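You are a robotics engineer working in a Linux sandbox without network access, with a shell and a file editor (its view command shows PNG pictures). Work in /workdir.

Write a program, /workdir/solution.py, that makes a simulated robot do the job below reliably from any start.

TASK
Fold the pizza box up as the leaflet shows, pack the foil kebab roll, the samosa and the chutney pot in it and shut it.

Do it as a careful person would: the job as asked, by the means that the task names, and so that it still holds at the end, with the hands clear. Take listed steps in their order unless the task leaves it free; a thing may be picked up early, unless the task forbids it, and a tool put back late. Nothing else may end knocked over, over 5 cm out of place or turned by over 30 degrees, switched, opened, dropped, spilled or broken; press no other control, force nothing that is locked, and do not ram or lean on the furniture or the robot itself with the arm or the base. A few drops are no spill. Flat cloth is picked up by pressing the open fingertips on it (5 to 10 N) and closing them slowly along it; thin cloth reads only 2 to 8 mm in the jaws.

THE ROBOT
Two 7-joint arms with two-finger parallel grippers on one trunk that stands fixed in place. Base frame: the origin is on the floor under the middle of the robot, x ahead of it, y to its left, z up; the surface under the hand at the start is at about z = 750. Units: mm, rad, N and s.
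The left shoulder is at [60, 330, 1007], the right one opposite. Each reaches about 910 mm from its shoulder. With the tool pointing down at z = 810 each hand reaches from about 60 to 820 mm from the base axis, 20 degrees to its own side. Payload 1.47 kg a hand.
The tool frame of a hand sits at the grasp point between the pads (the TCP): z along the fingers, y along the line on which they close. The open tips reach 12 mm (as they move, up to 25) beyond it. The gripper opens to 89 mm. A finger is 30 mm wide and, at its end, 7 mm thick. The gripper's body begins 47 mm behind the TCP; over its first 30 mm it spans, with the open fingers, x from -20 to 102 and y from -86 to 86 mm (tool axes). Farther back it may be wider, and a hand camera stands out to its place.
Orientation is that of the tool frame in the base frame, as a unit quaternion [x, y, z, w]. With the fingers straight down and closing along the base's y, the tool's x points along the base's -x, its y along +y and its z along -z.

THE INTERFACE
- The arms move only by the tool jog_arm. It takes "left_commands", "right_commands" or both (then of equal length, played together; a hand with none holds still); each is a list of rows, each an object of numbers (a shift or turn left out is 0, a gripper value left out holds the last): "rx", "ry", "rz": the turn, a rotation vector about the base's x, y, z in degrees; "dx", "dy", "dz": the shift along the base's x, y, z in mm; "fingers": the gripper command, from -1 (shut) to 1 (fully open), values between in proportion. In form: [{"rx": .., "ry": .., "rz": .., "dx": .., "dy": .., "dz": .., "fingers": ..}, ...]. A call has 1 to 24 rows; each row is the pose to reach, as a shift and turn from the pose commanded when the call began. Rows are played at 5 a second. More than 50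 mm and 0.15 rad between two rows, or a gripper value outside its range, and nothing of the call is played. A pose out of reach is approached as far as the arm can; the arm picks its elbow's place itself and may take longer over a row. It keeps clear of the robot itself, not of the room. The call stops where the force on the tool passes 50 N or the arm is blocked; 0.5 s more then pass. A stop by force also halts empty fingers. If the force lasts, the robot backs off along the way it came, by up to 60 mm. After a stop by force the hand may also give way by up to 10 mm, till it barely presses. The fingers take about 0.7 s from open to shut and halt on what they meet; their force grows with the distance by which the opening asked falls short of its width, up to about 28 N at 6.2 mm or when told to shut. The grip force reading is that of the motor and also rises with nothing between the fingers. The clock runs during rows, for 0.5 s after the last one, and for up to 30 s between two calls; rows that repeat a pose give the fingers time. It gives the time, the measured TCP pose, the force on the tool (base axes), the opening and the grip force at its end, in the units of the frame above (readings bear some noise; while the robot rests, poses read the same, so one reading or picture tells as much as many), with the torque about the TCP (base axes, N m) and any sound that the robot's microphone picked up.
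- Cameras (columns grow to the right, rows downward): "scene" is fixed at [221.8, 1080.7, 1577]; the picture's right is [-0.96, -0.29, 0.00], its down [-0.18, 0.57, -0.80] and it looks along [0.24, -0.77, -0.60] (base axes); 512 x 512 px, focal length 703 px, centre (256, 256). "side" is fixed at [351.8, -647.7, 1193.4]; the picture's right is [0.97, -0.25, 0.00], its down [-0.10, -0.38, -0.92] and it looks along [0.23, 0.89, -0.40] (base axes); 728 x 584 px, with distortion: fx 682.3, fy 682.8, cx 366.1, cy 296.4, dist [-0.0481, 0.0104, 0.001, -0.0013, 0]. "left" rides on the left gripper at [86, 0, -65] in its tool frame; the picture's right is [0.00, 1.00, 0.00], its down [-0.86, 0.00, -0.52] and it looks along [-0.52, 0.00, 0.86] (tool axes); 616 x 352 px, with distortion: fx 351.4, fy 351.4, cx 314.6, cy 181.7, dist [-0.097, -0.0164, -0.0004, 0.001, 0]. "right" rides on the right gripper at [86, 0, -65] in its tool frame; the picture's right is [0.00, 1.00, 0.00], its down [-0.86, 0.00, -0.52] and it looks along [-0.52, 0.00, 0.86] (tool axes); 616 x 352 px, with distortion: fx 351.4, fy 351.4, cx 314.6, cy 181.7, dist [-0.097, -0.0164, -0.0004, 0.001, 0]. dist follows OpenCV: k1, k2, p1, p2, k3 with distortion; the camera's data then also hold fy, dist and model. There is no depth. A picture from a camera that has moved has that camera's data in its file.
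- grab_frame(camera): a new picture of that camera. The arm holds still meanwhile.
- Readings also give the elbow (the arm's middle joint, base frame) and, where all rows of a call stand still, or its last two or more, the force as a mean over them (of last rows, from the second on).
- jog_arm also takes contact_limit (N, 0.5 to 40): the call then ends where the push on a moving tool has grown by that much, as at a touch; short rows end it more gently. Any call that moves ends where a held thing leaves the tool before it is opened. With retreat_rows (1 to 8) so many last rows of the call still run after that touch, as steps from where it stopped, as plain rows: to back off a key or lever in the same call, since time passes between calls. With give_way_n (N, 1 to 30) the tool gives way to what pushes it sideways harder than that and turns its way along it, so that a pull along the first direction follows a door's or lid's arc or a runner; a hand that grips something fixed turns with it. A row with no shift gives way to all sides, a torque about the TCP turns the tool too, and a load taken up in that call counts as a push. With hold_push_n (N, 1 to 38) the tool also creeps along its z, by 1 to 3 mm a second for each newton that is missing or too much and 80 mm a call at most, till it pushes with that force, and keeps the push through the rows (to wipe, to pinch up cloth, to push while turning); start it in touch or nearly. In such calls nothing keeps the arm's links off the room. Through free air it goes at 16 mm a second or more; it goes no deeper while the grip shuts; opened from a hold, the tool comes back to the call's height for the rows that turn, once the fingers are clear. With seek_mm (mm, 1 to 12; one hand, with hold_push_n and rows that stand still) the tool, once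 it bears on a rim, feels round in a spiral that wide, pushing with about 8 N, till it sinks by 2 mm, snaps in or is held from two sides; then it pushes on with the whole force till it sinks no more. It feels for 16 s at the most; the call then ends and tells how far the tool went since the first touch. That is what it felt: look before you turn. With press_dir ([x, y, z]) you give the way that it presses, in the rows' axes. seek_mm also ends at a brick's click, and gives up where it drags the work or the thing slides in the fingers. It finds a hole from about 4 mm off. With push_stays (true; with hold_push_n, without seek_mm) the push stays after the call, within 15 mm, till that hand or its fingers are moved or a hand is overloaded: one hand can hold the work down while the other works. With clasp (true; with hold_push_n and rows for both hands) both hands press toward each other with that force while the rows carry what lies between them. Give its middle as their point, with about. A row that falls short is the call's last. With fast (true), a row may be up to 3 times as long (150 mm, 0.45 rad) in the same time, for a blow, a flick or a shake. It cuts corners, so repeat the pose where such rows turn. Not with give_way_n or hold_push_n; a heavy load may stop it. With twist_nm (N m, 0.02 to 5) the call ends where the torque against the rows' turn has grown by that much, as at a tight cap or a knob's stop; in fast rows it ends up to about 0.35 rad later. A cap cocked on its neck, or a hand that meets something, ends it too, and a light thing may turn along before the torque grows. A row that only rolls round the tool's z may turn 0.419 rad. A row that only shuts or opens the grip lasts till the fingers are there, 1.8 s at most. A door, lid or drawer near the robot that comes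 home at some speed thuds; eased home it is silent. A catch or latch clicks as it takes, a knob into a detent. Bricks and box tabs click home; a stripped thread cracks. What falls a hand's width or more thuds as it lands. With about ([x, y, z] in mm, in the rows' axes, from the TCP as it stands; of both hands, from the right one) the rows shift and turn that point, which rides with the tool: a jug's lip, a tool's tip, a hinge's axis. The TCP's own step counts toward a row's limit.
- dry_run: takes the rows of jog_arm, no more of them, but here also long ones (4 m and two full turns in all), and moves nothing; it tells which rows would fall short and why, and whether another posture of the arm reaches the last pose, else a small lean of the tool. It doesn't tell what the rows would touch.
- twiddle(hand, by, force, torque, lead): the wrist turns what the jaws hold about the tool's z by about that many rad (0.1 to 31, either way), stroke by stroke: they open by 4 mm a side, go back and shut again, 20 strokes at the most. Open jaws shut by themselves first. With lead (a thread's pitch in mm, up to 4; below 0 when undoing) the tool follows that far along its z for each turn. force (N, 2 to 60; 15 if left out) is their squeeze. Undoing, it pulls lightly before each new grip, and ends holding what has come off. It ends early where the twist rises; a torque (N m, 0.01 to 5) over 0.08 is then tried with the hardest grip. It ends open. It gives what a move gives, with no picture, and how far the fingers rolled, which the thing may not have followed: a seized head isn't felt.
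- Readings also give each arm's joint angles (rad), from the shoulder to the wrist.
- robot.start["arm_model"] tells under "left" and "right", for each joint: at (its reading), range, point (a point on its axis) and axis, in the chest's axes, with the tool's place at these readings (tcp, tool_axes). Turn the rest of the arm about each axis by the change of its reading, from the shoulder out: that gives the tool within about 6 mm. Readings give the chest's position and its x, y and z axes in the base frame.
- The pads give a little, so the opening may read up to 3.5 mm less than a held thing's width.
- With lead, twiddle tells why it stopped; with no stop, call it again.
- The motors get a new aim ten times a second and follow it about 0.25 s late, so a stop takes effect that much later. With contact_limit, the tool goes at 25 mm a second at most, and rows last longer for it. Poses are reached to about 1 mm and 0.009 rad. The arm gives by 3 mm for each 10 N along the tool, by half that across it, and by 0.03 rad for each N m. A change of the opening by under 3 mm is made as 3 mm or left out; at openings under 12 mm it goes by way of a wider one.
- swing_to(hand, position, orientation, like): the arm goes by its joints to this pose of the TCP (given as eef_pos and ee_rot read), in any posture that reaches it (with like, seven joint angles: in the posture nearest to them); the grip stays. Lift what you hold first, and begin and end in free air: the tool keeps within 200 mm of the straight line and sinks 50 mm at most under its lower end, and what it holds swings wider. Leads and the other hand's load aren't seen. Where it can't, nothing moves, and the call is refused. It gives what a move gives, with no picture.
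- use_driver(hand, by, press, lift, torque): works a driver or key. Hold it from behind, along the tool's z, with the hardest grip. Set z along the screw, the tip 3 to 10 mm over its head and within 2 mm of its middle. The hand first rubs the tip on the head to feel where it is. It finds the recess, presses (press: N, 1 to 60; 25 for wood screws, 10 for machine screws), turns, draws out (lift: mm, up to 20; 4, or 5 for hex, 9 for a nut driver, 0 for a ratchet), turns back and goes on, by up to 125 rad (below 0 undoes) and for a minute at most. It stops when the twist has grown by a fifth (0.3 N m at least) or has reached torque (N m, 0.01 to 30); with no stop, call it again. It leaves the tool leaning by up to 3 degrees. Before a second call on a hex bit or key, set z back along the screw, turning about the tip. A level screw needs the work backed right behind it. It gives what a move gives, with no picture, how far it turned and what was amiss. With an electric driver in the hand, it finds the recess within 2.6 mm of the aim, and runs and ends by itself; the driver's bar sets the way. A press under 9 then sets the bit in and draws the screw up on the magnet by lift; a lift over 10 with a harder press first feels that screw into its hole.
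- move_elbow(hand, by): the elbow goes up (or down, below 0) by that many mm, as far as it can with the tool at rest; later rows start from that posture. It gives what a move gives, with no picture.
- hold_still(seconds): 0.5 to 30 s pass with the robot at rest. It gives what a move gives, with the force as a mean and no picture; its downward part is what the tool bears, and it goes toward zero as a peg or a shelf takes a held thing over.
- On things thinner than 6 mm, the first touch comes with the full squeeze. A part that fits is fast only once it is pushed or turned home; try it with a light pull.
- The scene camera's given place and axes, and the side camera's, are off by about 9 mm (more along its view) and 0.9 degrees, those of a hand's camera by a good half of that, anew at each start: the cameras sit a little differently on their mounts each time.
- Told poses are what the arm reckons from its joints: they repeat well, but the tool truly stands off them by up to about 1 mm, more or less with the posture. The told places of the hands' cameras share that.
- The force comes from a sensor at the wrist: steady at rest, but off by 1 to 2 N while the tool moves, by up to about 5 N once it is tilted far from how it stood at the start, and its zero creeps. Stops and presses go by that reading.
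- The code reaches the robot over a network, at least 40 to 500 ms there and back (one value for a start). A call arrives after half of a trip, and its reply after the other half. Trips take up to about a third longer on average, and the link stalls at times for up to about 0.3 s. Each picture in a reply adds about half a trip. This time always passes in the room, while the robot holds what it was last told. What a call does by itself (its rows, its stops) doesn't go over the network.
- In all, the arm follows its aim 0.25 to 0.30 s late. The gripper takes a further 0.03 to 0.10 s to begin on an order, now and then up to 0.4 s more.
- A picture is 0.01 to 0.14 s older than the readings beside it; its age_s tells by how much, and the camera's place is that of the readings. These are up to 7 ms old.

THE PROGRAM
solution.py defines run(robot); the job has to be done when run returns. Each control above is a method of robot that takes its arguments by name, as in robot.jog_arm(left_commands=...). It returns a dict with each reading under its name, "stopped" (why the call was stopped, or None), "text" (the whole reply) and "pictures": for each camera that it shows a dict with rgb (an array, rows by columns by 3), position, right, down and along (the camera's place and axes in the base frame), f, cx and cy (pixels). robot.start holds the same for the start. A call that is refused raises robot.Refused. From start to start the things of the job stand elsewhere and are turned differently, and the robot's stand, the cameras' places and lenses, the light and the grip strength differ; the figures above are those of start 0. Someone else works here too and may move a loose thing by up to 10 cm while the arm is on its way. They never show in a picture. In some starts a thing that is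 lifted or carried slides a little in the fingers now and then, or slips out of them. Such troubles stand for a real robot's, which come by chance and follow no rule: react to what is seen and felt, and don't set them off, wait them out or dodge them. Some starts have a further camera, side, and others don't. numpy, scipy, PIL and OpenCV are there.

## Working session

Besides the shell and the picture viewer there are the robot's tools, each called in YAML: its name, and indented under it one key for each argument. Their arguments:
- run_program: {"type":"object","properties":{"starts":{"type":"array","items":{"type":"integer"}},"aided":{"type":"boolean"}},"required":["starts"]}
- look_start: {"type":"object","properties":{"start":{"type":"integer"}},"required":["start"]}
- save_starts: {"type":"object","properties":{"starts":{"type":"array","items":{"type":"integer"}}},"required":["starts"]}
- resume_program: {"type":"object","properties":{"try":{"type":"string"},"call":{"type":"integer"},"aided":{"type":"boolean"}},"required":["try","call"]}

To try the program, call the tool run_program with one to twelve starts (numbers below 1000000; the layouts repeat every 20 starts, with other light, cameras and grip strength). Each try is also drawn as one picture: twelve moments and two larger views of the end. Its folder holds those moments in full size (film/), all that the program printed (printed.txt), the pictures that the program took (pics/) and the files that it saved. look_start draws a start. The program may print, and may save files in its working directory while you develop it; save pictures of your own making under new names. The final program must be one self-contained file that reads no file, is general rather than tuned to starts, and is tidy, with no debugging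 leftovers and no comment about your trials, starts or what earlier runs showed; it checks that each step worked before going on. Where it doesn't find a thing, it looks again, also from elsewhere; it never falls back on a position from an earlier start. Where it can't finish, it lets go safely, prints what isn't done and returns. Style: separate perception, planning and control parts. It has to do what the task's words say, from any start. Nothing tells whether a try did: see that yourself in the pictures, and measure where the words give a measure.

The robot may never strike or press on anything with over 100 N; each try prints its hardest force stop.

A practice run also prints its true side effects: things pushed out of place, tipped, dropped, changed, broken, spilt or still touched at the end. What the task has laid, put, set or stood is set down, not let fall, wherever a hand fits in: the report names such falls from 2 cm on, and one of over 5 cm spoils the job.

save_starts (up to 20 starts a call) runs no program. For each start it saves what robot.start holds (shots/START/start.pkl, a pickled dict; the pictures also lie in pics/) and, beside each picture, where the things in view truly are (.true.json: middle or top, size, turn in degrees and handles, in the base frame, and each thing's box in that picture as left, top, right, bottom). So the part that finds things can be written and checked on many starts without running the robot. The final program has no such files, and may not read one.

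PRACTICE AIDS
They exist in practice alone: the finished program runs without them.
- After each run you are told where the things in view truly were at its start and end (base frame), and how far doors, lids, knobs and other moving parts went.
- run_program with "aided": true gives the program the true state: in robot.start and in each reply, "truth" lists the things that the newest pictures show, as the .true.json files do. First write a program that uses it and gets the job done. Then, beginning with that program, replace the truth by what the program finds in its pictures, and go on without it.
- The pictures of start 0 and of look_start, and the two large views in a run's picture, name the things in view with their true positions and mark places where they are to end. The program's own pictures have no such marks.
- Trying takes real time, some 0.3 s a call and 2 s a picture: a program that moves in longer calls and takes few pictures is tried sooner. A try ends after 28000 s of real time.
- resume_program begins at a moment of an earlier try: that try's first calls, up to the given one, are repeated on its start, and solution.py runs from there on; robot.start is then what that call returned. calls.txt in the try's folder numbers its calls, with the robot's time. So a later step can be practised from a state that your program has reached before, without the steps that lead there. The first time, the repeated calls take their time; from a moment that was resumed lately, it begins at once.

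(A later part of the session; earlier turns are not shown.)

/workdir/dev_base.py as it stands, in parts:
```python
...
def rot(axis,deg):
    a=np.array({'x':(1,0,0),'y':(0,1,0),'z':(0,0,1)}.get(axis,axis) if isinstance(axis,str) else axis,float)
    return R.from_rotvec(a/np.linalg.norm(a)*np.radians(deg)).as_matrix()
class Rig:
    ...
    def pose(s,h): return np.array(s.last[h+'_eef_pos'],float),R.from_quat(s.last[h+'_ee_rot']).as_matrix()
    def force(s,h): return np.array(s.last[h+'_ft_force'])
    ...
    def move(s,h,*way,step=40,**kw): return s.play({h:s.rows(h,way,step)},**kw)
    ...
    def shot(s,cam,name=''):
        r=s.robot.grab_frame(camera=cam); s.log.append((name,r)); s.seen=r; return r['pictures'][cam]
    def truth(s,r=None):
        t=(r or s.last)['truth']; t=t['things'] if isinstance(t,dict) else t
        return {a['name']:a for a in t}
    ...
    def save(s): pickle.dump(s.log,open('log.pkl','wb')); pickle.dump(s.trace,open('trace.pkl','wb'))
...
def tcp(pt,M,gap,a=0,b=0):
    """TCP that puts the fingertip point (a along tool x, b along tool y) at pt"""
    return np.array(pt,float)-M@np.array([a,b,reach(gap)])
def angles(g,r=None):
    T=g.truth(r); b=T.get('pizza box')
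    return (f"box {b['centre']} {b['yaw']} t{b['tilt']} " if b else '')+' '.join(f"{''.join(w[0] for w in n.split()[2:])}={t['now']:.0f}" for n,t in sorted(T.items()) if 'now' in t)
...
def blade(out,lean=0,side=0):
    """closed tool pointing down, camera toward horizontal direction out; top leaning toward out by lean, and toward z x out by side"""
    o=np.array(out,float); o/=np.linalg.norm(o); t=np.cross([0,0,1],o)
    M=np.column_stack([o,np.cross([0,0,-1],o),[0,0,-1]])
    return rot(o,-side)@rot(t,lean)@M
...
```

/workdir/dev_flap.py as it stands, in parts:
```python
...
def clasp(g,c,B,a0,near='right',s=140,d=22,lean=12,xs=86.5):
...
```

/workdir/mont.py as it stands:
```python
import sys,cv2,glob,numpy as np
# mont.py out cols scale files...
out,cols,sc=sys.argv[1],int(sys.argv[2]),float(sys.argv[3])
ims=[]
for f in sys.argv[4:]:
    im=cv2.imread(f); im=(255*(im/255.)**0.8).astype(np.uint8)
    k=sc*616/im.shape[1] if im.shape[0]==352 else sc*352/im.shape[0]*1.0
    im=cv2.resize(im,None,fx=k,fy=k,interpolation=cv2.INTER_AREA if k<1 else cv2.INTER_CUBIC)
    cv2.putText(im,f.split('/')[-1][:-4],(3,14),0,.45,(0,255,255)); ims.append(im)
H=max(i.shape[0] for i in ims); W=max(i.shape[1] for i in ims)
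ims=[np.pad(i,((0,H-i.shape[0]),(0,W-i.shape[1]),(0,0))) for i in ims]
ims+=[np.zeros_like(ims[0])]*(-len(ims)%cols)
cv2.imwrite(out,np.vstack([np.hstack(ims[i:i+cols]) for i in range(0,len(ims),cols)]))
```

```bash
cd /workdir && head -14 runs/050_start0/printed.txt | cut -c1-260; python mont.py v/a.png 2 1.1 runs/050_start0/pics/*side.png; tail -22 runs/050_start0/calls.txt | tr '\n' ';'
```

```text
box [454.0, 39.0, 751.0] -1.0 t0 bw=26 fw=90 iw=88 lbe=86 llw=48 l=-1 lf=100 rlw=49 wt=91
foil kebab roll left t 685.5 [634.7 176.3 779.4] F [ 0.1 -0.5  0.3] gap 55.5 
39 38.7 0.0 [ 0.5 -0.4  0.1]
36 36.0 0.4 [ 0.6 -0.4  0.3]
33 32.7 2.2 [ 0.5 -0.3  0.8]
weight [ 0.   0.  -0.9] 32.7 1.3 {'name': 'foil kebab roll', 'centre': [634.0, 176.0, 829.0], 'size': [105.0, 36.0, 28.0], 'yaw': -101.0, 'tilt': 0, 'foot_top_z': [815.0, 843.0]}
down left t 701.7 [492.3  69.5 783.1] F [ 0.3 -0.5 -0.9] gap 32.7 
box [454.0, 39.0, 751.0] -1.0 t0 bw=26 fw=90 iw=88 lbe=86 ls=89 rbe=86 rlw=49 rs=90 wt=91
(26, 0, 128) box [454.0, 39.0, 751.0] -1.0 t0 bw=26 lbe=86 llw=48 ls=89 l=-1 lf=100 rbe=86 rlw=49 rs=90 | (array([ 0.3, -0.6, -0.4]), array([0.4, 0.3, 0.1])) (array([ 0.2, -0.1,  0.3]), array([ 0.3, -0.3, -0.3]))
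(26, 0, 100) box [454.0, 39.0, 751.0] -1.0 t0 bw=24 lbe=86 llw=68 ls=89 l=-1 lf=100 rbe=86 rlw=72 rs=90 | (array([-1.2, -0.1, -0.3]), array([-1.9,  1.3,  0.5])) (array([ 0.5,  0.3, -0. ]), array([ 2.5, -0.6,  0. ]))
(26, 0, 85.5) box [454.0, 39.0, 752.0] -1.0 t0 bw=24 lbe=86 llw=88 ls=89 l=-1 lf=100 rbe=86 rlw=94 rs=90 | (array([-2.6, -0.3,  0.5]), array([-3.6, -0.3,  1.3])) (array([1.4, 0.6, 0.9]), array([ 4.8,  0.6, -0.2]))
(38, 0, 85.5) box [454.0, 39.0, 751.0] -1.0 t0 bw=35 lbe=86 llw=89 ls=89 l=-1 lf=100 rbe=86 rlw=94 rs=90 | (array([-2.6, -0.1, -0.8]), array([-3.6, -0.4,  0.1])) (array([0.6, 0.5, 0.3]), array([ 4.1, -0. , -0.6]))
(50, 0, 85.5) box [455.0, 38.0, 752.0] -1.0 t0 bw=45 lbe=86 llw=90 ls=89 l=2 lf=100 rbe=87 rlw=94 rs=90 | (array([-2.5, -0.5, -1.1]), array([-3.5,  0.6, -0.8])) (array([0.8, 0.5, 0.3]), array([ 3.9, -0.8, -0.6]))
(62, 0, 85.5) box [455.0, 37.0, 752.0] 0.0 t0 bw=55 lbe=87 llw=91 ls=89 l=3 lf=100 rbe=88 rlw=93 rs=90 wt=91 | (array([-1.9, -0. , -1. ]), array([-3.4,  0.7, -0.9])) (array([1.1, 1.3, 0.7]), array([ 3.7, -0.5, -0.4]))
392 713.2 s swing_to;393 714.7 s jog_arm;394 720.0 s swing_to;395 722.9 s jog_arm;396 723.2 s grab_frame;397 725.8 s jog_arm;398 727.4 s jog_arm;399 729.0 s jog_arm;400 729.4 s grab_frame;401 731.1 s jog_arm;402 732.5 s jog_arm;403 734.0 s jog_arm;404 735.5 s jog_arm;405 736.9 s jog_arm;406 738.4 s jog_arm;407 739.7 s jog_arm;408 740.9 s jog_arm;409 742.2 s jog_arm;410 743.5 s jog_arm;411 744.8 s jog_arm;412 746.0 s jog_arm;413 746.4 s grab_frame;
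```

View /workdir/v/a.png

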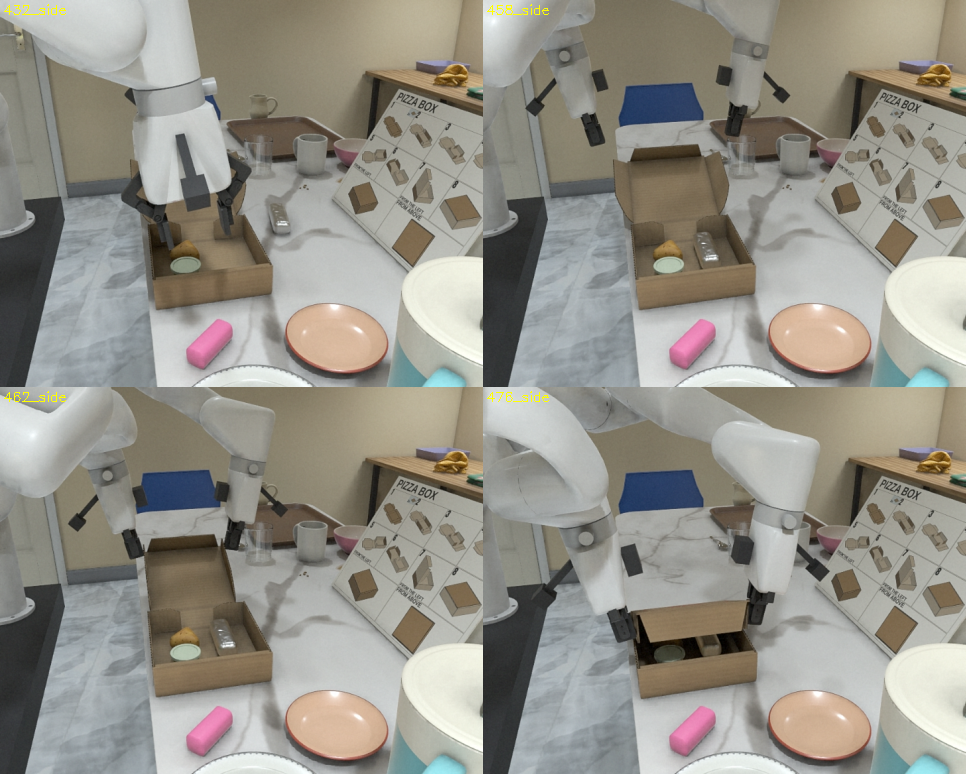

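```bash
cd /workdir
cat > exp.py <<'EOF'
def run(robot):
    g=Rig(robot)
    try:
        c,B=np.array([454,39,750.]),rot('z',-.7)
        at,go,rep=clasp(g,c,B,26)
        for h in g.cmd: g.cmd[h]=at(h,89,72,85.5)
        go([(89,79,85.5)])
        go([(89,79,96)],3)
        go([(89,79,105,40)])
        g.move('right',(g.cmd['right'][0]+[0,-120,60],None))
        for i in range(3): g.last=robot.hold_still(seconds=3); print(angles(g))
        M=blade((1,0,0)); P=lambda z:(tcp(c+B@[0,-45,z],M,0),M)
        g.move('left',(g.cmd['left'][0]+[0,0,40],None),P(150))
        for z in (110,95,85,75,68,62,58,55,53,51): g.move('left',P(z),step=6,keep=True); print(z,angles(g),g.force('left'),g.pose('left')[0][2]-774.1)
        g.last=robot.hold_still(seconds=3)
        g.move('left',P(65),step=3); g.move('left',P(150)); g.move('left',(g.cmd['left'][0]+[0,250,50],None)); g.shot('side')
        for i in (1,3,10,30):
            g.last=robot.hold_still(seconds=i); T=g.truth(); print(g.last['t'],{k[10:]:v['now'] for k,v in T.items() if 'now' in v})
        g.shot('side'); g.shot('scene')
    finally: g.save()
EOF
cat dev_base.py dev_flap.py exp.py > solution.py
```

```text
(no output)
```

resume_program:
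  try: "050_start0"
  call: 413
  aided: true

```text
start 0: the program ran to its end; ended at 838 s after 29 calls; force stops 0; side effects: none; picture: runs/051_start0/film.png
truly, at the start (base frame, mm): pizza box middle [503.0, 51.0, 751.0], turned 15.0 degrees; foil kebab roll middle [725.0, 146.0, 764.0], turned -95.0 degrees; pizza box inside top [503.0, 52.0, 753.0], turned 15.0 degrees; samosa middle [682.0, 258.0, 764.0], turned 103.0 degrees; chutney pot middle [718.0, -86.0, 764.0], turned -30.0 degrees; toothpick holder middle [429.0, -161.0, 764.0], turned -46.0 degrees; holder cap middle [405.0, -184.0, 764.0], turned -49.0 degrees; pizza box left front ear middle [421.0, -98.0, 751.0], turned to -0.0 degrees (shut 90.0, open 0.0); pizza box inner wall middle [551.0, -126.0, 751.0], turned to -0.0 degrees (shut 90.0, open 0.0); pizza box wall top middle [543.0, -97.0, 751.0], turned to -0.0 degrees (shut 90.0, open 0.0); pizza box front wall middle [535.0, -68.0, 751.0], turned to -0.0 degrees (shut 90.0, open 0.0); curry plate middle [446.0, -317.0, 764.0], turned -50.0 degrees; peach saucer middle [595.0, -195.0, 761.0], turned -90.0 degrees; jug lid middle [632.0, -402.0, 970.0], turned 28.0 degrees; pizza box left side middle [389.0, 20.0, 751.0], turned to 0.0 degrees (shut 90.0, open 0.0); pizza box left lid wing middle [336.0, 259.0, 751.0], turned to 0.0 degrees (shut 90.0, open 0.0)
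truly, at the end (base frame, mm): pizza box middle [454.0, 36.0, 751.0], turned 0.0 degrees; foil kebab roll middle [491.0, 67.0, 767.0], turned -89.0 degrees; pizza box inside top [454.0, 37.0, 753.0], turned 0.0 degrees; samosa middle [418.0, 80.0, 767.0], turned 104.0 degrees; chutney pot middle [417.0, 9.0, 767.0], turned -28.0 degrees; pizza box wall top middle [454.0, -58.0, 804.0], turned to 90.9 degrees (shut 90.0, open 0.0); holder cap middle [405.0, -184.0, 764.0], turned -49.0 degrees; toothpick holder middle [429.0, -161.0, 764.0], turned -46.0 degrees; pizza box front wall middle [454.0, -61.0, 778.0], turned to 89.5 degrees (shut 90.0, open 0.0); pizza box inner wall middle [454.0, -54.0, 778.0], turned to 88.4 degrees (shut 90.0, open 0.0); pizza box lid flap middle [454.0, -47.0, 778.0], turned to 99.5 degrees (shut 90.0, open 0.0); pizza box left lid wing middle [366.0, 37.0, 781.0], turned to 88.0 degrees (shut 90.0, open 0.0); pizza box left side middle [362.0, 35.0, 778.0], turned to 89.4 degrees (shut 90.0, open 0.0); pizza box back wall middle [453.0, 132.0, 778.0], turned to 90.5 degrees (shut 90.0, open 0.0); pizza box right back ear middle [515.0, 129.0, 778.0], turned to 90.0 degrees (shut 90.0, open 0.0); pizza box left back ear middle [390.0, 128.0, 778.0], turned to 90.0 degrees (shut 90.0, open 0.0)
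truly, parts that move: pizza box left front ear turns from 90 (shut) to 0 (open) degrees: -0 at the start, -0 to -0 on the way, -0 at the end; pizza box inner wall turns from 90 (shut) to 0 (open) degrees: -0 at the start, -0 to 88.4 on the way, 88.4 at the end; pizza box wall top turns from 90 (shut) to 0 (open) degrees: -0 at the start, -0 to 90.9 on the way, 90.9 at the end; pizza box front wall turns from 90 (shut) to 0 (open) degrees: -0 at the start, -0 to 89.5 on the way, 89.5 at the end; pizza box left side turns from 90 (shut) to 0 (open) degrees: 0 at the start, 0 to 89.4 on the way, 89.4 at the end; pizza box left lid wing turns from 90 (shut) to 0 (open) degrees: 0 at the start, 0 to 90.9 on the way, 88 at the end; pizza box lid flap turns from 90 (shut) to 0 (open) degrees: 99.7 at the start, 99.5 to 99.7 on the way, 99.5 at the end; pizza box lid turns from 90 (shut) to 0 (open) degrees: -1 at the start, -1.4 to 91.1 on the way, 91.1 at the end
w=88 ls=89 l=71 lf=100 rbe=90 rlw=88 rs=90 wt=91 | (array([-0.5, -1.3,  0.2]), array([0.3, 0.2, 0. ])) (array([0.1, 0.1, 0.2]), array([ 0.1, -0.5, -0.3]))
box [454.0, 36.0, 751.0] 0.0 t0 fw=90 iw=88 llw=88 l=71 lf=100 rbe=90 rlw=88 rs=90 wt=91
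box [454.0, 36.0, 751.0] 0.0 t0 fw=90 iw=88 llw=88 l=71 lf=100 rbe=90 rlw=88 rs=90 wt=91
box [454.0, 36.0, 751.0] 0.0 t0 fw=90 iw=88 llw=88 l=71 lf=100 rbe=90 rlw=88 rs=90 wt=91
110 box [454.0, 36.0, 751.0] 0.0 t0 bw=90 fw=90 iw=88 lbe=90 llw=88 ls=89 l=71 lf=100 rlw=88 rs=90 wt=91 [ 0.3 -0.3  0.1] 110.0
95 box [454.0, 36.0, 751.0] 0.0 t0 bw=90 fw=90 iw=88 lbe=90 llw=88 ls=89 l=74 lf=100 rlw=88 rs=90 wt=91 [ 0.6 -1.   2. ] 96.0
85 box [454.0, 36.0, 751.0] 0.0 t0 bw=90 fw=90 iw=88 lbe=90 llw=88 ls=89 l=78 lf=100 rlw=88 rs=90 wt=91 [ 0.6 -0.9  1.7] 85.5
75 box [454.0, 36.0, 751.0] 0.0 t0 bw=90 fw=90 iw=88 lbe=90 llw=88 ls=89 l=82 lf=100 rlw=88 rs=90 wt=91 [ 0.5 -1.   1.5] 75.89999999999998
68 box [454.0, 36.0, 751.0] 0.0 t0 bw=90 fw=90 iw=88 lbe=90 llw=88 ls=89 l=84 lf=100 rlw=88 rs=90 wt=91 [ 0.  -1.2  1.8] 69.29999999999995
62 box [454.0, 36.0, 751.0] 0.0 t0 bw=90 fw=90 iw=88 llw=88 ls=89 l=87 lf=100 rbe=90 rlw=88 rs=90 wt=91 [ 0.6 -1.2  1.9] 62.5
58 box [454.0, 36.0, 751.0] 0.0 t0 bw=90 fw=90 iw=88 llw=88 ls=89 l=88 lf=100 rbe=90 rlw=88 rs=90 wt=91 [ 0.6 -0.9  1.5] 58.89999999999998
55 box [454.0, 36.0, 751.0] 0.0 t0 bw=90 fw=90 iw=88 llw=88 ls=89 l=89 lf=100 rbe=90 rlw=88 rs=90 wt=91 [ 0.3 -0.5  2. ] 56.5
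53 box [454.0, 36.0, 751.0] 0.0 t0 bw=90 fw=90 iw=88 llw=88 ls=89 l=90 lf=100 rbe=90 rlw=88 rs=90 wt=91 [-0.1  0.   3. ] 54.69999999999993
51 box [454.0, 36.0, 751.0] 0.0 t0 bw=90 fw=90 iw=88 llw=88 ls=89 l=91 lf=100 rbe=90 rlw=88 rs=90 wt=91 [-0.1  0.2  3. ] 53.0
791.5 {'wall top': 90.9, 'front wall': 89.5, 'inner wall': 88.4, 'lid flap': 99.5, 'left lid wing': 88.0, 'left side': 89.4, 'back wall': 90.5, 'right back ear': 90.0, 'left back ear': 90.0}
795.4 {'wall top': 90.9, 'front wall': 89.5, 'inner wall': 88.4, 'lid flap': 99.5, 'left lid wing': 88.0, 'left side': 89.4, 'back wall': 90.5, 'right back ear': 90.0, 'left back ear': 90.0}
806.2 {'wall top': 90.9, 'front wall': 89.5, 'inner wall': 88.4, 'lid flap': 99.5, 'left lid wing': 88.0, 'left side': 89.4, 'back wall': 90.5, 'right back ear': 90.0, 'left back ear': 90.0}
837.0 {'wall top': 90.9, 'front wall': 89.5, 'inner wall': 88.4, 'lid flap': 99.5, 'left lid wing': 88.0, 'left side': 89.4, 'back wall': 90.5, 'right back ear': 90.0, 'left back ear': 90.0}
```

```bash
cd /workdir && head -8 runs/051_start0/printed.txt | cut -c1-260; python mont.py v/a.png 2 1.5 $(ls runs/051_start0/pics/*.png | tail -2)
```

```text
(89, 79, 85.5) box [454.0, 36.0, 751.0] 0.0 t0 fw=90 iw=88 lbe=90 llw=89 ls=89 l=71 lf=100 rbe=90 rlw=94 rs=90 wt=91 | (array([-1.5, -1. ,  0.1]), array([-2.9,  1.2,  0.8])) (array([1.1, 1.2, 1.2]), array([3.2, 0.1, 0.3]))
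(89, 79, 96) box [454.0, 36.0, 751.0] 0.0 t0 fw=90 iw=88 lbe=90 llw=88 ls=89 l=71 lf=100 rbe=90 rlw=88 rs=90 wt=91 | (array([-0.3, -0.3, -0.2]), array([0.4, 0.3, 0.3])) (array([-0.6,  0.3,  0.5]), array([-0.3, -0.2, -0.2]))
(89, 79, 105, 40) box [454.0, 36.0, 751.0] 0.0 t0 fw=90 iw=88 lbe=90 llw=88 ls=89 l=71 lf=100 rbe=90 rlw=88 rs=90 wt=91 | (array([-0.5, -1.3,  0.2]), array([0.3, 0.2, 0. ])) (array([0.1, 0.1, 0.2]), array([ 0.1, -0.5, -0.3]))
box [454.0, 36.0, 751.0] 0.0 t0 fw=90 iw=88 llw=88 l=71 lf=100 rbe=90 rlw=88 rs=90 wt=91
box [454.0, 36.0, 751.0] 0.0 t0 fw=90 iw=88 llw=88 l=71 lf=100 rbe=90 rlw=88 rs=90 wt=91
box [454.0, 36.0, 751.0] 0.0 t0 fw=90 iw=88 llw=88 l=71 lf=100 rbe=90 rlw=88 rs=90 wt=91
110 box [454.0, 36.0, 751.0] 0.0 t0 bw=90 fw=90 iw=88 lbe=90 llw=88 ls=89 l=71 lf=100 rlw=88 rs=90 wt=91 [ 0.3 -0.3  0.1] 110.0
95 box [454.0, 36.0, 751.0] 0.0 t0 bw=90 fw=90 iw=88 lbe=90 llw=88 ls=89 l=74 lf=100 rlw=88 rs=90 wt=91 [ 0.6 -1.   2. ] 96.0
```

View /workdir/v/a.png

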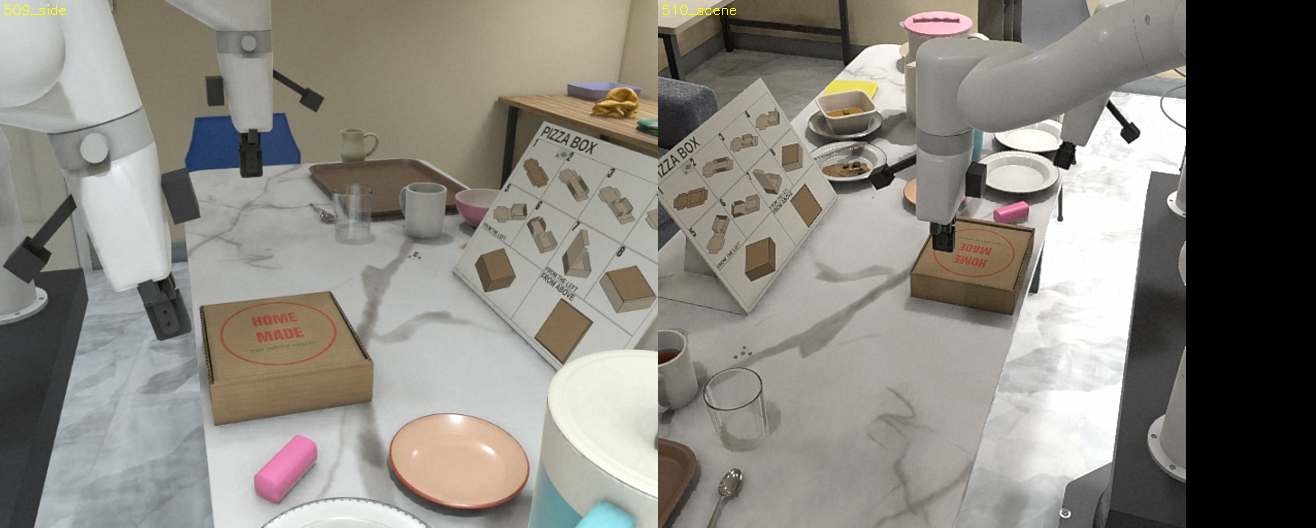

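```bash
cd /workdir
for r in 029 030 031 032 033 034; do echo "== $r"; awk '/^def run/,0' runs/${r}_start0/solution.py; tail -1 runs/${r}_start0/calls.txt; done; for r in 028 030 033 034; do echo == $r; tail -32 runs/${r}_start0/printed.txt | cut -c1-210; done
```

```text
== 029
def run(robot):
    g=Rig(robot)
    c,B=np.array([456,147.5,750.]),rot('z',-1)
    nudge(g,'right',c,B,-1); nudge(g,'right',c,B,1)
    F,x0,z0=front(g,'right',c,B)
    g.shot('side')
    g.save()
150 305.8 s grab_frame
== 030
def run(robot):
    g=Rig(robot); h='right'
    c,B=np.array([456,147.5,750.]),rot('z',-1)
    at,rep=pinch(g,h,c,B,None)
    rep('start')
    g.move(h,at(-56.5,-56.5,68)); rep('turned')
    g.move(h,at(-80,-56.5,68),at(-104,-54,66)); rep('open')
    for rho,yo in ((90,-104),(105,-102),(120,-99),(135,-98.5),(150,-98),(165,-98),(175,-98)):
        t=np.radians(rho); yi=-90+38*np.sin(t)-1.5*np.cos(t); z=56+38*np.cos(t)+1.5*np.sin(t)
        g.move(h,at(yo,yi,z),step=5); rep(rho)
    p,M,_=at(-98,-88.5,17)
    g.move(h,(p,M,-1)); g.grip(h,-1); rep('squeeze')
    g.shot('side'); g.shot('scene'); g.shot('left')
    g.save()
163 323.6 s grab_frame
== 031
def run(robot):
    g=Rig(robot); h='right'
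    c,B=np.array([456,147.5,750.]),rot('z',-1)
    at,rep=pinch(g,h,c,B,None)
    rep('start')
    p,M=g.pose(h)
    for i in range(5):
        g.move(h,(g.cmd[h][0]+[0,0,3],M)); rep(i)
    g.shot('side'); g.shot('scene'); g.shot('left')
    g.grip(h,cmdf(30)); rep('open'); g.move(h,(g.cmd[h][0]+[0,0,50],M)); rep('up')
    g.shot('side'); g.shot('scene'); g.shot('left')
    g.save()
173 334.2 s grab_frame
== 032
def run(robot):
    g=Rig(robot); h='right'
    c,B=np.array([456,147.5,750.]),rot('z',-1)
    at,rep=pinch(g,h,c,B,None)
    rep('start')
    def relax(fz=2):
        f=g.force(h); g.play({h:[(g.cmd[h][0]+(f-[0,0,fz])/[4,4,3],g.cmd[h][1],-1)]},keep=True)
    for i in range(3): relax(); rep('relax')
    for a in (4,4,4,-4,-4,-4):
        p,M=g.cmd[h]; gap=g.last[h+'_finger_gap']; piv=p+M[:,2]*25-B[:,1]*gap/2; Q=rot(B[:,0],a)
        g.play({h:[(piv+Q@(p-piv),Q@M,-1)]},keep=True); rep(a); relax(); rep('  ')
    g.shot('side'); g.shot('scene'); g.shot('left')
    g.save()
178 340.6 s grab_frame
== 033
def run(robot):
    g=Rig(robot); h='right'
    c,B=np.array([456,147.5,750.]),rot('z',-1)
    at,rep=pinch(g,h,c,B,None)
    rep('start')
    def relax(fz=2):
        f=g.force(h); g.play({h:[(g.cmd[h][0]+(f-[0,0,fz])/[4,4,3],g.cmd[h][1],-1)]},keep=True)
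    g.last=robot.hold_still(seconds=2); rep('wait')
    for a in (-4,-4,-4,4,4,4):
        p,M=g.cmd[h]; gap=g.last[h+'_finger_gap']; piv=p+M[:,2]*25+B[:,1]*gap/2; Q=rot(B[:,0],a)
        g.play({h:[(piv+Q@(p-piv),Q@M,-1)]},keep=True); rep(a); relax(6); rep('  ')
    g.shot('left')
    g.grip(h,cmdf(25)); rep('open'); g.move(h,(g.cmd[h][0]+[0,0,50],None)); rep('up')
    g.shot('side'); g.shot('scene'); g.shot('left')
    g.save()
194 360.0 s grab_frame
== 034
def run(robot):
    g=Rig(robot); h='right'
    c,B=np.array([457,148,750.]),rot('z',-1)
    g.move('left',(g.cmd['left'][0]+[0,0,40],None)); g.sync('left'); g.move('left',(g.cmd['left'][0]+[0,0,80],None)); g.show('left')
    transit(g,'left',(450,380,900),blade((0,1,0)))
    g.move(h,(g.cmd[h][0]+[0,-108,0],rot('z',1)@g.cmd[h][1]),step=15); g.show(h); print(angles(g))
    g.grip(h,cmdf(30)); g.move(h,(g.cmd[h][0]+[0,0,45],None)); g.grip(h,-1)
    c,B=look(g)
    M=B@blade((1,0,0)); g.move(h,(tcp(c+B@[0,-90,60],M,0),M))
    for z in (56,52,48,44):
        g.play({h:[(tcp(c+B@[0,-90,z],M,0),M,-1)]*2},keep=True); g.show(h,z); print(angles(g))
    g.move(h,(tcp(c+B@[0,-90,100],M,0),M))
    c,B=look(g)
    holder(g,'right',c,B,(-15,245),bias=0.15*B[:,0])
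    F=Flap(g,'left',c+B@[87,260,0],B[:,0],46.5,B@blade((1,0,0)),'right lid wing')
    transit(g,'left',F.to([53,0,20]),F.M)
    g.shot('left')
    fold(F,158,v=True)
    g.shot('scene')
    g.save()
232 429.5 s grab_frame
== 028
up ang [85.9, 81.9] cmd [ 67.9 122.9  85. ] tip [ 67.4 122.8  85.7] F [-0.1  0.   0. ] [454.0, 149.0, 751.0] 0.0  181.6
158 ang [151.2, 81.3] cmd [-62.6  69.3  22. ] tip [-62.8  68.7  23.6] F [0.7 0.6 0.3] [456.0, 147.0, 751.0] -1.0 189.2
up ang [85.6, 79.8] cmd [-67.9 122.9  85. ] tip [-68.1 122.6  85.7] F [ 0.1 -0.2 -0.2] [456.0, 147.0, 751.0] -1.0 198.6
pin left t 209.6 [453.4 163.1 780.2] F [-0.6 -0.4 26.7] gap 0.0 
box [456.0, 147.0, 751.0] -1.0 t0 bw=0 fw=0 lbe=86 lfe=-21 ls=80 rbe=86 rfe=-28 rs=82 wt=-0
158 ang [148.2, 82.5] cmd [ 62.6 -69.3  22. ] tip [ 62.7 -69.5  21.6] F [-0.6 -0.2  0.3] [456.0, 147.0, 751.0] -1.0 220.5
up ang [85.3, 82.2] cmd [  67.9 -122.9   85. ] tip [  67.7 -123.3   84.7] F [-0.3  0.1  0. ] [456.0, 147.0, 751.0] -1.0 229.8
158 ang [149.8, 79.7] cmd [-62.6 -69.3  22. ] tip [-62.6 -69.9  22.1] F [ 0.5 -0.1  0.4] [456.0, 147.0, 751.0] -1.0 238.7
up ang [85.9, 79.5] cmd [ -67.9 -122.9   85. ] tip [ -68.1 -123.5   84.2] F [-0.2  0.1 -0.3] [456.0, 147.0, 751.0] -1.0 248.1
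touch ang [0.0, -0.0, -0.0, 85.9, None, 79.5, 82.2] cmd [117.   0.  -1.] tip [116.9   0.2   0.4] F [ 0.8 -1.6  4.5] [456.0, 147.0, 751.0] -1.0 253.6
in ang [0.0, -0.0, -0.0, 85.9, None, 79.5, 82.2] cmd [108.    0.    0.4] tip [110.6  -0.    0.5] F [ 3.8 -1.2  4.1] [456.0, 147.0, 751.0] -1.0 255.3
load ang [0.0, -0.0, -0.0, 85.9, None, 79.5, 82.2] cmd [102.5  -0.4   1.4] tip [110.3  -0.    0.6] F [11.9 -0.8  5. ] [456.0, 147.0, 751.0] -1.0 256.5
load ang [0.0, -0.0, -0.0, 85.9, None, 79.5, 82.2] cmd [100.6  -0.7   2.8] tip [110.2  -0.    0.6] F [13.2 -1.5  4. ] [456.0, 147.0, 751.0] -1.0 257.6
10 ang [2.3, 3.3, 3.0, 85.9, None, 79.5, 82.2] cmd [99.4 -1.2 13.9] tip [109.3  -0.   11.3] F [13.2  1.3  0.7] [456.0, 148.0, 751.0] -1.0 259.3
20 ang [2.2, 8.1, 7.9, 85.9, None, 79.5, 82.2] cmd [96.6 -0.7 22.6] tip [106.9   0.   19.9] F [14.5 -0.7  2.7] [456.0, 148.0, 751.0] -1.0 260.7
30 ang [-0.0, 17.5, 15.4, 85.9, 85.2, 79.5, 82.2] cmd [92.5 -1.  31.9] tip [101.5   0.   30.4] F [12.6 -0.5  3.5] [456.0, 148.0, 751.0] -1.0 262.2
37 ang [-0.1, 18.3, 22.2, 85.9, 85.2, 79.5, 82.2] cmd [88.8 -1.1 36.2] tip [97.5 -0.1 35.8] F [14.2 -2.   7. ] [456.0, 148.0, 751.0] -1.0 263.4
43 ang [-0.1, 18.4, 30.4, 85.9, 85.2, 79.5, 82.2] cmd [86.1 -1.8 40.4] tip [92.6 -0.1 41.4] F [10.5 -0.1  6.6] [456.0, 148.0, 751.0] -1.0 264.7
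back ang [-0.0, 7.5, 14.6, 85.9, None, 79.5, 82.2] cmd [103.4  -1.8  18.8] tip [106.5   0.2  18.8] F [4.7 2.3 1.5] [456.0, 148.0, 751.0] -1.0 266.7
seat ang [-0.0, 6.2, 12.1, 85.9, None, 79.5, 82.2] cmd [106.2   0.    1.9] tip [107.5  -0.1   0.9] F [ 2.5 -1.1  0.5] [456.0, 148.0, 751.0] -1.0 269.2
(16, 105.0) ang [3.0, 10.4, 18.0, 85.9, None, 79.5, 82.2] cmd [100.2   0.   16.3] tip [102.7   0.   15.2] F [ 4.4 -0.8  0.6] [456.0, 148.0, 751.0] -1.0 270.6
(24, np.float64(105.0)) ang [9.0, 12.3, 20.1, 85.9, 85.2, 79.5, 82.2] cmd [95.2  0.  30.1] tip [96.9 -0.2 28.9] F [ 3.  -0.7  0.1] [456.0, 148.0, 751.0] -1.0 272.1
(33, np.float64(104.6)) ang [15.5, 14.7, 23.0, 85.9, 85.2, 79.5, 82.2] cmd [86.9  0.  44.3] tip [87.8  0.1 43.2] F [ 2.4 -1.1 -0.7] [456.0, 148.0, 751.0] -1.0 273.5
(43, np.float64(104.0)) ang [24.4, 15.7, 24.4, 85.9, 85.2, 79.5, 82.2] cmd [75.3  0.  58.4] tip [75.8  0.3 57.9] F [ 2.2  0.  -0.6] [456.0, 148.0, 751.0] -1.0 275.2
(55, np.float64(103.7)) ang [35.8, 16.2, 25.1, 85.9, 85.2, 79.5, 82.2] cmd [58.7  0.  72.3] tip [59.   0.1 72. ] F [ 2.1 -0.6  0.3] [456.0, 148.0, 751.0] -1.0 276.9
(68, np.float64(103.5)) ang [49.4, 15.4, 24.0, 85.9, 85.2, 79.5, 82.2] cmd [38.   0.  83.3] tip [38.8  0.2 83. ] F [ 2.  -0.1  0.8] [456.0, 148.0, 751.0] -1.0 278.6
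(82, np.float64(103.4)) ang [67.5, 14.0, 21.8, 85.9, 85.2, 79.5, 82.2] cmd [13.6  0.  89.8] tip [14.4 -0.  89.9] F [1.9 0.5 1.8] [456.0, 148.0, 751.0] -1.0 280.5
('rho', 30) ang [90.8, 13.7, 20.5, 92.4, 93.3, 79.5, 82.2] cmd [-23.8   0.   92.8] tip [-23.2   0.5  91.9] F [ 2.4 -0.4  0.4] [456.0, 148.0, 751.0] -1.0 282.7
('rho', 45) ang [92.5, 18.8, 26.7, 103.2, 107.7, 79.4, 82.0] cmd [-32.5   0.   86.1] tip [-31.9   0.4  86.5] F [ 3.  -0.4  2. ] [456.0, 148.0, 751.0] -1.0 284.0
('rho', 60) ang [92.6, 30.5, 29.3, 103.9, 109.1, 79.4, 82.0] cmd [-39.1   0.   77.4] tip [-38.7   0.3  78.3] F [ 2.4 -0.5  3.3] [456.0, 148.0, 751.0] -1.0 285.2
('rho', 75) ang [92.7, 42.6, 31.6, 104.1, 110.1, 79.5, 82.0] cmd [-43.3   0.   67.3] tip [-43.4   0.6  69.2] F [ 3.4 -0.9  4.8] [456.0, 148.0, 751.0] -1.0 286.5
('rho', 90) ang [92.5, 33.2, 54.6, 102.8, 108.5, 79.9, 82.0] cmd [-54.8   0.   56.4] tip [-53.8   2.8  61.6] F [ 5.2 -1.  10.1] [456.0, 148.0, 751.0] -1.0 288.0
== 030
start [90.9, 46.0, 30.3, 95.9, 98.3, 82.3, 85.9] p [  0.5 -66.9  93.8] F [-0.6 -2.2  2.9] gap 0.0 22.5 [456.0, 148.0, 751.0] -1.0 []
turned [90.3, 50.1, 28.2, 95.8, 92.4, 82.6, 85.8] p [  1.6 -58.7  92. ] F [ 2.6 -3.   4. ] gap 0.0 22.6 [456.0, 148.0, 751.0] -1.0 []
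open [90.1, 54.2, 27.7, 96.0, 92.6, 83.0, 85.8] p [ -0.3 -78.1  88.4] F [1.6 0.  2.8] gap 50.1 0.7 [456.0, 148.0, 751.0] -1.0 []
90 [90.6, 56.7, 30.7, 97.2, 93.7, 83.3, 85.9] p [  0.9 -78.8  82.8] F [-1.1 -4.5  8.6] gap 53.1 0.4 [457.0, 148.0, 751.0] -1.0 []
105 [90.6, 60.8, 34.8, 97.2, 94.1, 84.6, 86.1] p [  1.1 -77.3  76.6] F [-2.9 -6.8 13.5] gap 49.5 2.1 [457.0, 148.0, 751.0] -1.0 []
SHORT right [454.6  69.8 812.2] [453.2  70.1 805.8] []
120 [90.5, 89.1, 36.9, 93.3, 93.3, 89.2, 89.2] p [ -1.4 -77.4  55.8] F [0.6 0.5 3.6] gap 42.9 0.3 [457.0, 148.0, 751.0] -1.0 []
135 [89.7, 96.0, 36.8, 91.5, 91.4, 90.1, 90.1] p [ -1.5 -80.1  54.7] F [-0.8 -0.2  4.2] gap 34.8 2.1 [457.0, 148.0, 751.0] -1.0 []
150 [90.2, 97.8, 49.5, 91.6, 91.5, 90.2, 90.2] p [ -0.3 -84.1  51.6] F [-2.2 -3.   8.5] gap 26.4 3.9 [457.0, 148.0, 751.0] -1.0 []
165 [90.3, 97.1, 60.7, 90.6, 90.4, 90.2, 90.2] p [ -0.1 -86.7  49.3] F [-2.3 -1.9 12. ] gap 21.3 6.5 [457.0, 148.0, 751.0] -1.0 []
175 [89.1, 96.7, 63.0, 89.6, 89.6, 90.2, 90.2] p [  0.  -88.   49.4] F [-2.6 -0.  13. ] gap 20.4 23.9 [457.0, 148.0, 751.0] -1.0 []
squeeze [88.9, 96.2, 63.9, 89.6, 89.6, 90.2, 90.2] p [  0.1 -88.3  49.3] F [-4.4  2.3 24.3] gap 20.1 23.4 [457.0, 148.0, 751.0] -1.0 []
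== 033
start [90.0, 70.1, 103.9, None, 89.6, 89.9, 90.2] p [  0.1 -91.5  50.5] F [0.  0.  1.9] gap 12.9 19.9 [457.0, 148.0, 751.0] -1.0 []
wait [90.4, 71.3, 108.9, None, 89.9, 88.4, 90.2] p [  0.3 -92.5  50.5] F [-2.2 -3.7  4.8] gap 9.6 27.8 [457.0, 148.0, 751.0] -1.0 []
-4 [90.5, 74.9, 105.4, None, 90.0, 88.5, 90.2] p [  0.4 -91.7  50.2] F [-2.  -6.4  3.9] gap 10.8 27.6 [457.0, 148.0, 751.0] -1.0 []
   [90.5, 74.9, 105.3, None, 90.0, 88.5, 90.2] p [  0.4 -91.7  50.2] F [-0.1 -3.1  3.5] gap 10.8 28.0 [457.0, 148.0, 751.0] -1.0 []
-4 [90.5, 79.4, 100.9, None, 90.0, 88.7, 90.2] p [  0.5 -91.2  49.8] F [ 0.5 -4.5  2.9] gap 12.3 28.1 [457.0, 148.0, 751.0] -1.0 ['heard: click, click']
   [90.5, 79.5, 100.9, None, 90.0, 88.7, 90.2] p [  0.5 -91.2  49.8] F [ 0.4 -2.8  3.7] gap 12.9 27.8 [457.0, 148.0, 751.0] -1.0 []
-4 [90.5, 79.7, 100.7, None, 90.0, 88.8, 90.2] p [  0.1 -90.5  50. ] F [-0.7 -5.9  4. ] gap 14.4 27.8 [457.0, 148.0, 751.0] -1.0 []
   [90.5, 79.7, 100.7, None, 90.0, 88.8, 90.2] p [  0.1 -90.4  50. ] F [ 2.  -2.4  3. ] gap 14.7 28.2 [457.0, 148.0, 751.0] -1.0 []
4 [90.5, 79.5, 100.8, None, 90.0, 88.8, 90.2] p [  0.1 -90.9  50. ] F [ 0.7 -1.3  4.8] gap 12.9 28.4 [457.0, 148.0, 751.0] -1.0 []
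   [90.5, 79.5, 100.9, None, 90.0, 88.8, 90.2] p [  0.1 -90.9  50. ] F [ 0.1 -2.2  5.7] gap 12.9 28.7 [457.0, 148.0, 751.0] -1.0 []
4 [90.5, 79.5, 100.9, None, 90.0, 88.8, 90.2] p [  0.3 -91.7  50. ] F [1.7 1.2 3. ] gap 10.8 28.2 [457.0, 148.0, 751.0] -1.0 []
   [90.5, 79.5, 100.9, None, 90.0, 88.8, 90.2] p [  0.3 -91.7  50. ] F [ 0.3 -0.3  5.9] gap 10.8 27.9 [457.0, 148.0, 751.0] -1.0 []
4 [89.9, 79.5, 100.9, None, 89.6, 88.8, 90.2] p [  0.1 -92.9  49.7] F [1.7 2.2 5.7] gap 9.6 27.7 [457.0, 148.0, 751.0] -1.0 []
   [90.0, 79.5, 100.9, None, 89.6, 88.8, 90.2] p [  0.1 -92.9  49.7] F [-1.2  1.3  5.9] gap 9.6 27.6 [457.0, 148.0, 751.0] -1.0 []
open [89.6, 79.5, 99.6, 89.6, 89.6, 88.8, 90.2] p [  0.3 -93.1  49.4] F [ 0.  -0.1  0.2] gap 25.5 0.0 [457.0, 148.0, 751.0] -1.0 []
up [89.6, 79.5, 99.6, 89.6, 89.6, 88.8, 90.2] p [  0.4 -96.   95.3] F [-0.1 -0.2 -0.4] gap 25.5 0.0 [457.0, 148.0, 751.0] -1.0 []
== 034
 left t 357.4 [446.1 166.3 885.8] F [ 0.2  0.2 -0.2] gap 0.0 
 right t 362.2 [455.5 -51.8 799.4] F [-0.2  2.7  7.3] gap 9.6 
box [457.0, 42.0, 751.0] 0.0 t0 fw=90 iw=101 lfe=90 ls=89 l=0 lf=0 rfe=90 rs=90 wt=80
box [457.0, 41.0, 752.0] 0.0 t0 fw=90 iw=100 lfe=90 ls=89 l=0 lf=0 rfe=90 rs=90 wt=80
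56 right t 370.9 [457.9 -50.6 831. ] F [-3.9 -1.8  9.8] gap 0.0 
box [457.0, 41.0, 751.0] 0.0 t0 fw=90 iw=99 lfe=90 ls=89 l=-0 lf=0 rfe=90 rs=90 wt=80
52 right t 372.2 [457.9 -50.4 830.6] F [-6.  -4.6 17.6] gap 0.0 
box [457.0, 41.0, 751.0] 0.0 t0 fw=90 iw=95 lfe=90 ls=89 l=-0 lf=0 rfe=90 rs=90 wt=84
48 right t 373.5 [457.9 -50.1 830.2] F [-9.2 -5.4 24. ] gap 0.0 
box [457.0, 41.0, 751.0] 0.0 t0 fw=90 iw=91 lfe=90 ls=89 l=-0 lf=0 rfe=90 rs=90 wt=88
44 right t 374.8 [458.  -50.  829.9] F [-12.5  -7.7  31.7] gap 0.0 
box [457.0, 41.0, 751.0] 0.0 t0 fw=91 iw=89 lfe=90 ls=89 l=-0 lf=0 rfe=90 rs=90 wt=91
box [457.0, 41.0, 752.0] 0.0 t0 fw=90 iw=88 lfe=90 ls=89 l=0 lf=0 rfe=90 rs=90 wt=91
pin right t 386.6 [444.5 285.9 781.1] F [-2.4  3.7 30.4] gap 0.0 
touch ang [0.1] cmd [52.5  0.  -1. ] tip [54.  -1.1  1. ] F [ 0.2 -0.4  0. ] [457.0, 41.0, 752.0] 0.0 t 394.2
in ang [0.6] cmd [43.5  0.   0.3] tip [44.8 -0.5  1.8] F [ 1.4 -0.4  0.3] [457.0, 41.0, 752.0] 0.0 t 395.8
load ang [4.9] cmd [36.9 -0.1  0.3] tip [44.  -0.7  5.6] F [11.3 -0.3 -0.8] [457.0, 41.0, 752.0] 0.0 t 397.3
load ang [5.9] cmd [34.7 -0.2  0.3] tip [43.9 -0.4  6.5] F [14.5  0.4 -0.7] [457.0, 41.0, 752.0] 0.0 t 398.4
9 ang [7.5] cmd [33.3 -0.1  1.2] tip [43.2 -0.7  7.8] F [16.3 -0.3 -0.8] [457.0, 41.0, 752.0] 0.0 t 399.4
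18 ang [16.8] cmd [31.2 -0.2  8. ] tip [41.7 -0.5 14.7] F [16.9  0.2 -0.7] [457.0, 41.0, 752.0] 0.0 t 400.9
26 ang [2.9] cmd [28.3 -0.1 13.8] tip [29.7 -1.7 15.4] F [ 0.2 -0.3  0.1] [457.0, 41.0, 752.0] 0.0 t 402.2
33 ang [2.9] cmd [16.1 -0.2 21.6] tip [17.4 -1.1 23.1] F [ 0.3 -0.2  0. ] [457.0, 41.0, 752.0] 0.0 t 404.0
back ang [2.9] cmd [18.6 -0.3 11.5] tip [19.7 -1.1 13.3] F [ 0.2 -0.3  0.1] [457.0, 41.0, 752.0] 0.0 t 405.5
seat ang [5.3] cmd [39.9  0.   1.8] tip [44.2 -1.2  5.3] F [ 5.4 -1.3  0. ] [457.0, 41.0, 752.0] 0.0 t 408.3
60 ang [3.3] cmd [18.   0.  30.8] tip [18.5 -1.1 32.8] F [ 0.1 -0.4  0.1] [457.0, 41.0, 751.0] 0.0 t 411.0
135 ang [3.3] cmd [-29.4   0.   30.8] tip [-28.7  -1.3  32.3] F [ 0.3 -0.3  0.2] [457.0, 41.0, 751.0] 0.0 t 413.7
132 ang [3.3] cmd [-33.3  -0.1  26.9] tip [-32.2  -1.1  28.9] F [ 0.3 -0.3  0.1] [457.0, 41.0, 751.0] 0.0 t 415.0
139 ang [3.3] cmd [-36.6  -0.2  22.5] tip [-36.4  -0.9  23.7] F [ 0.2 -0.3 -0.1] [457.0, 41.0, 751.0] 0.0 t 416.3
148 ang [3.3] cmd [-39.1  -0.3  17.5] tip [-38.   -0.9  19.1] F [ 0.3 -0.4  0.1] [457.0, 41.0, 751.0] 0.0 t 417.7
155 ang [3.3] cmd [-40.3  -0.4  14.9] tip [-39.4  -1.4  16.3] F [ 0.1 -0.3  0.2] [457.0, 41.0, 751.0] 0.0 t 418.8
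held 159.9 ang [3.3] cmd [-40.3  -0.4  14.9] tip [-39.3  -1.4  16.5] F [ 0.2 -0.3  0.2] [457.0, 41.0, 751.0] 0.0 t 422.2
   free ang [3.3] cmd [ 9.1  0.  39.6] tip [10.  -1.  41.4] F [ 0.4 -0.3  0.1] [457.0, 41.0, 751.0] 0.0 t 427.3
```

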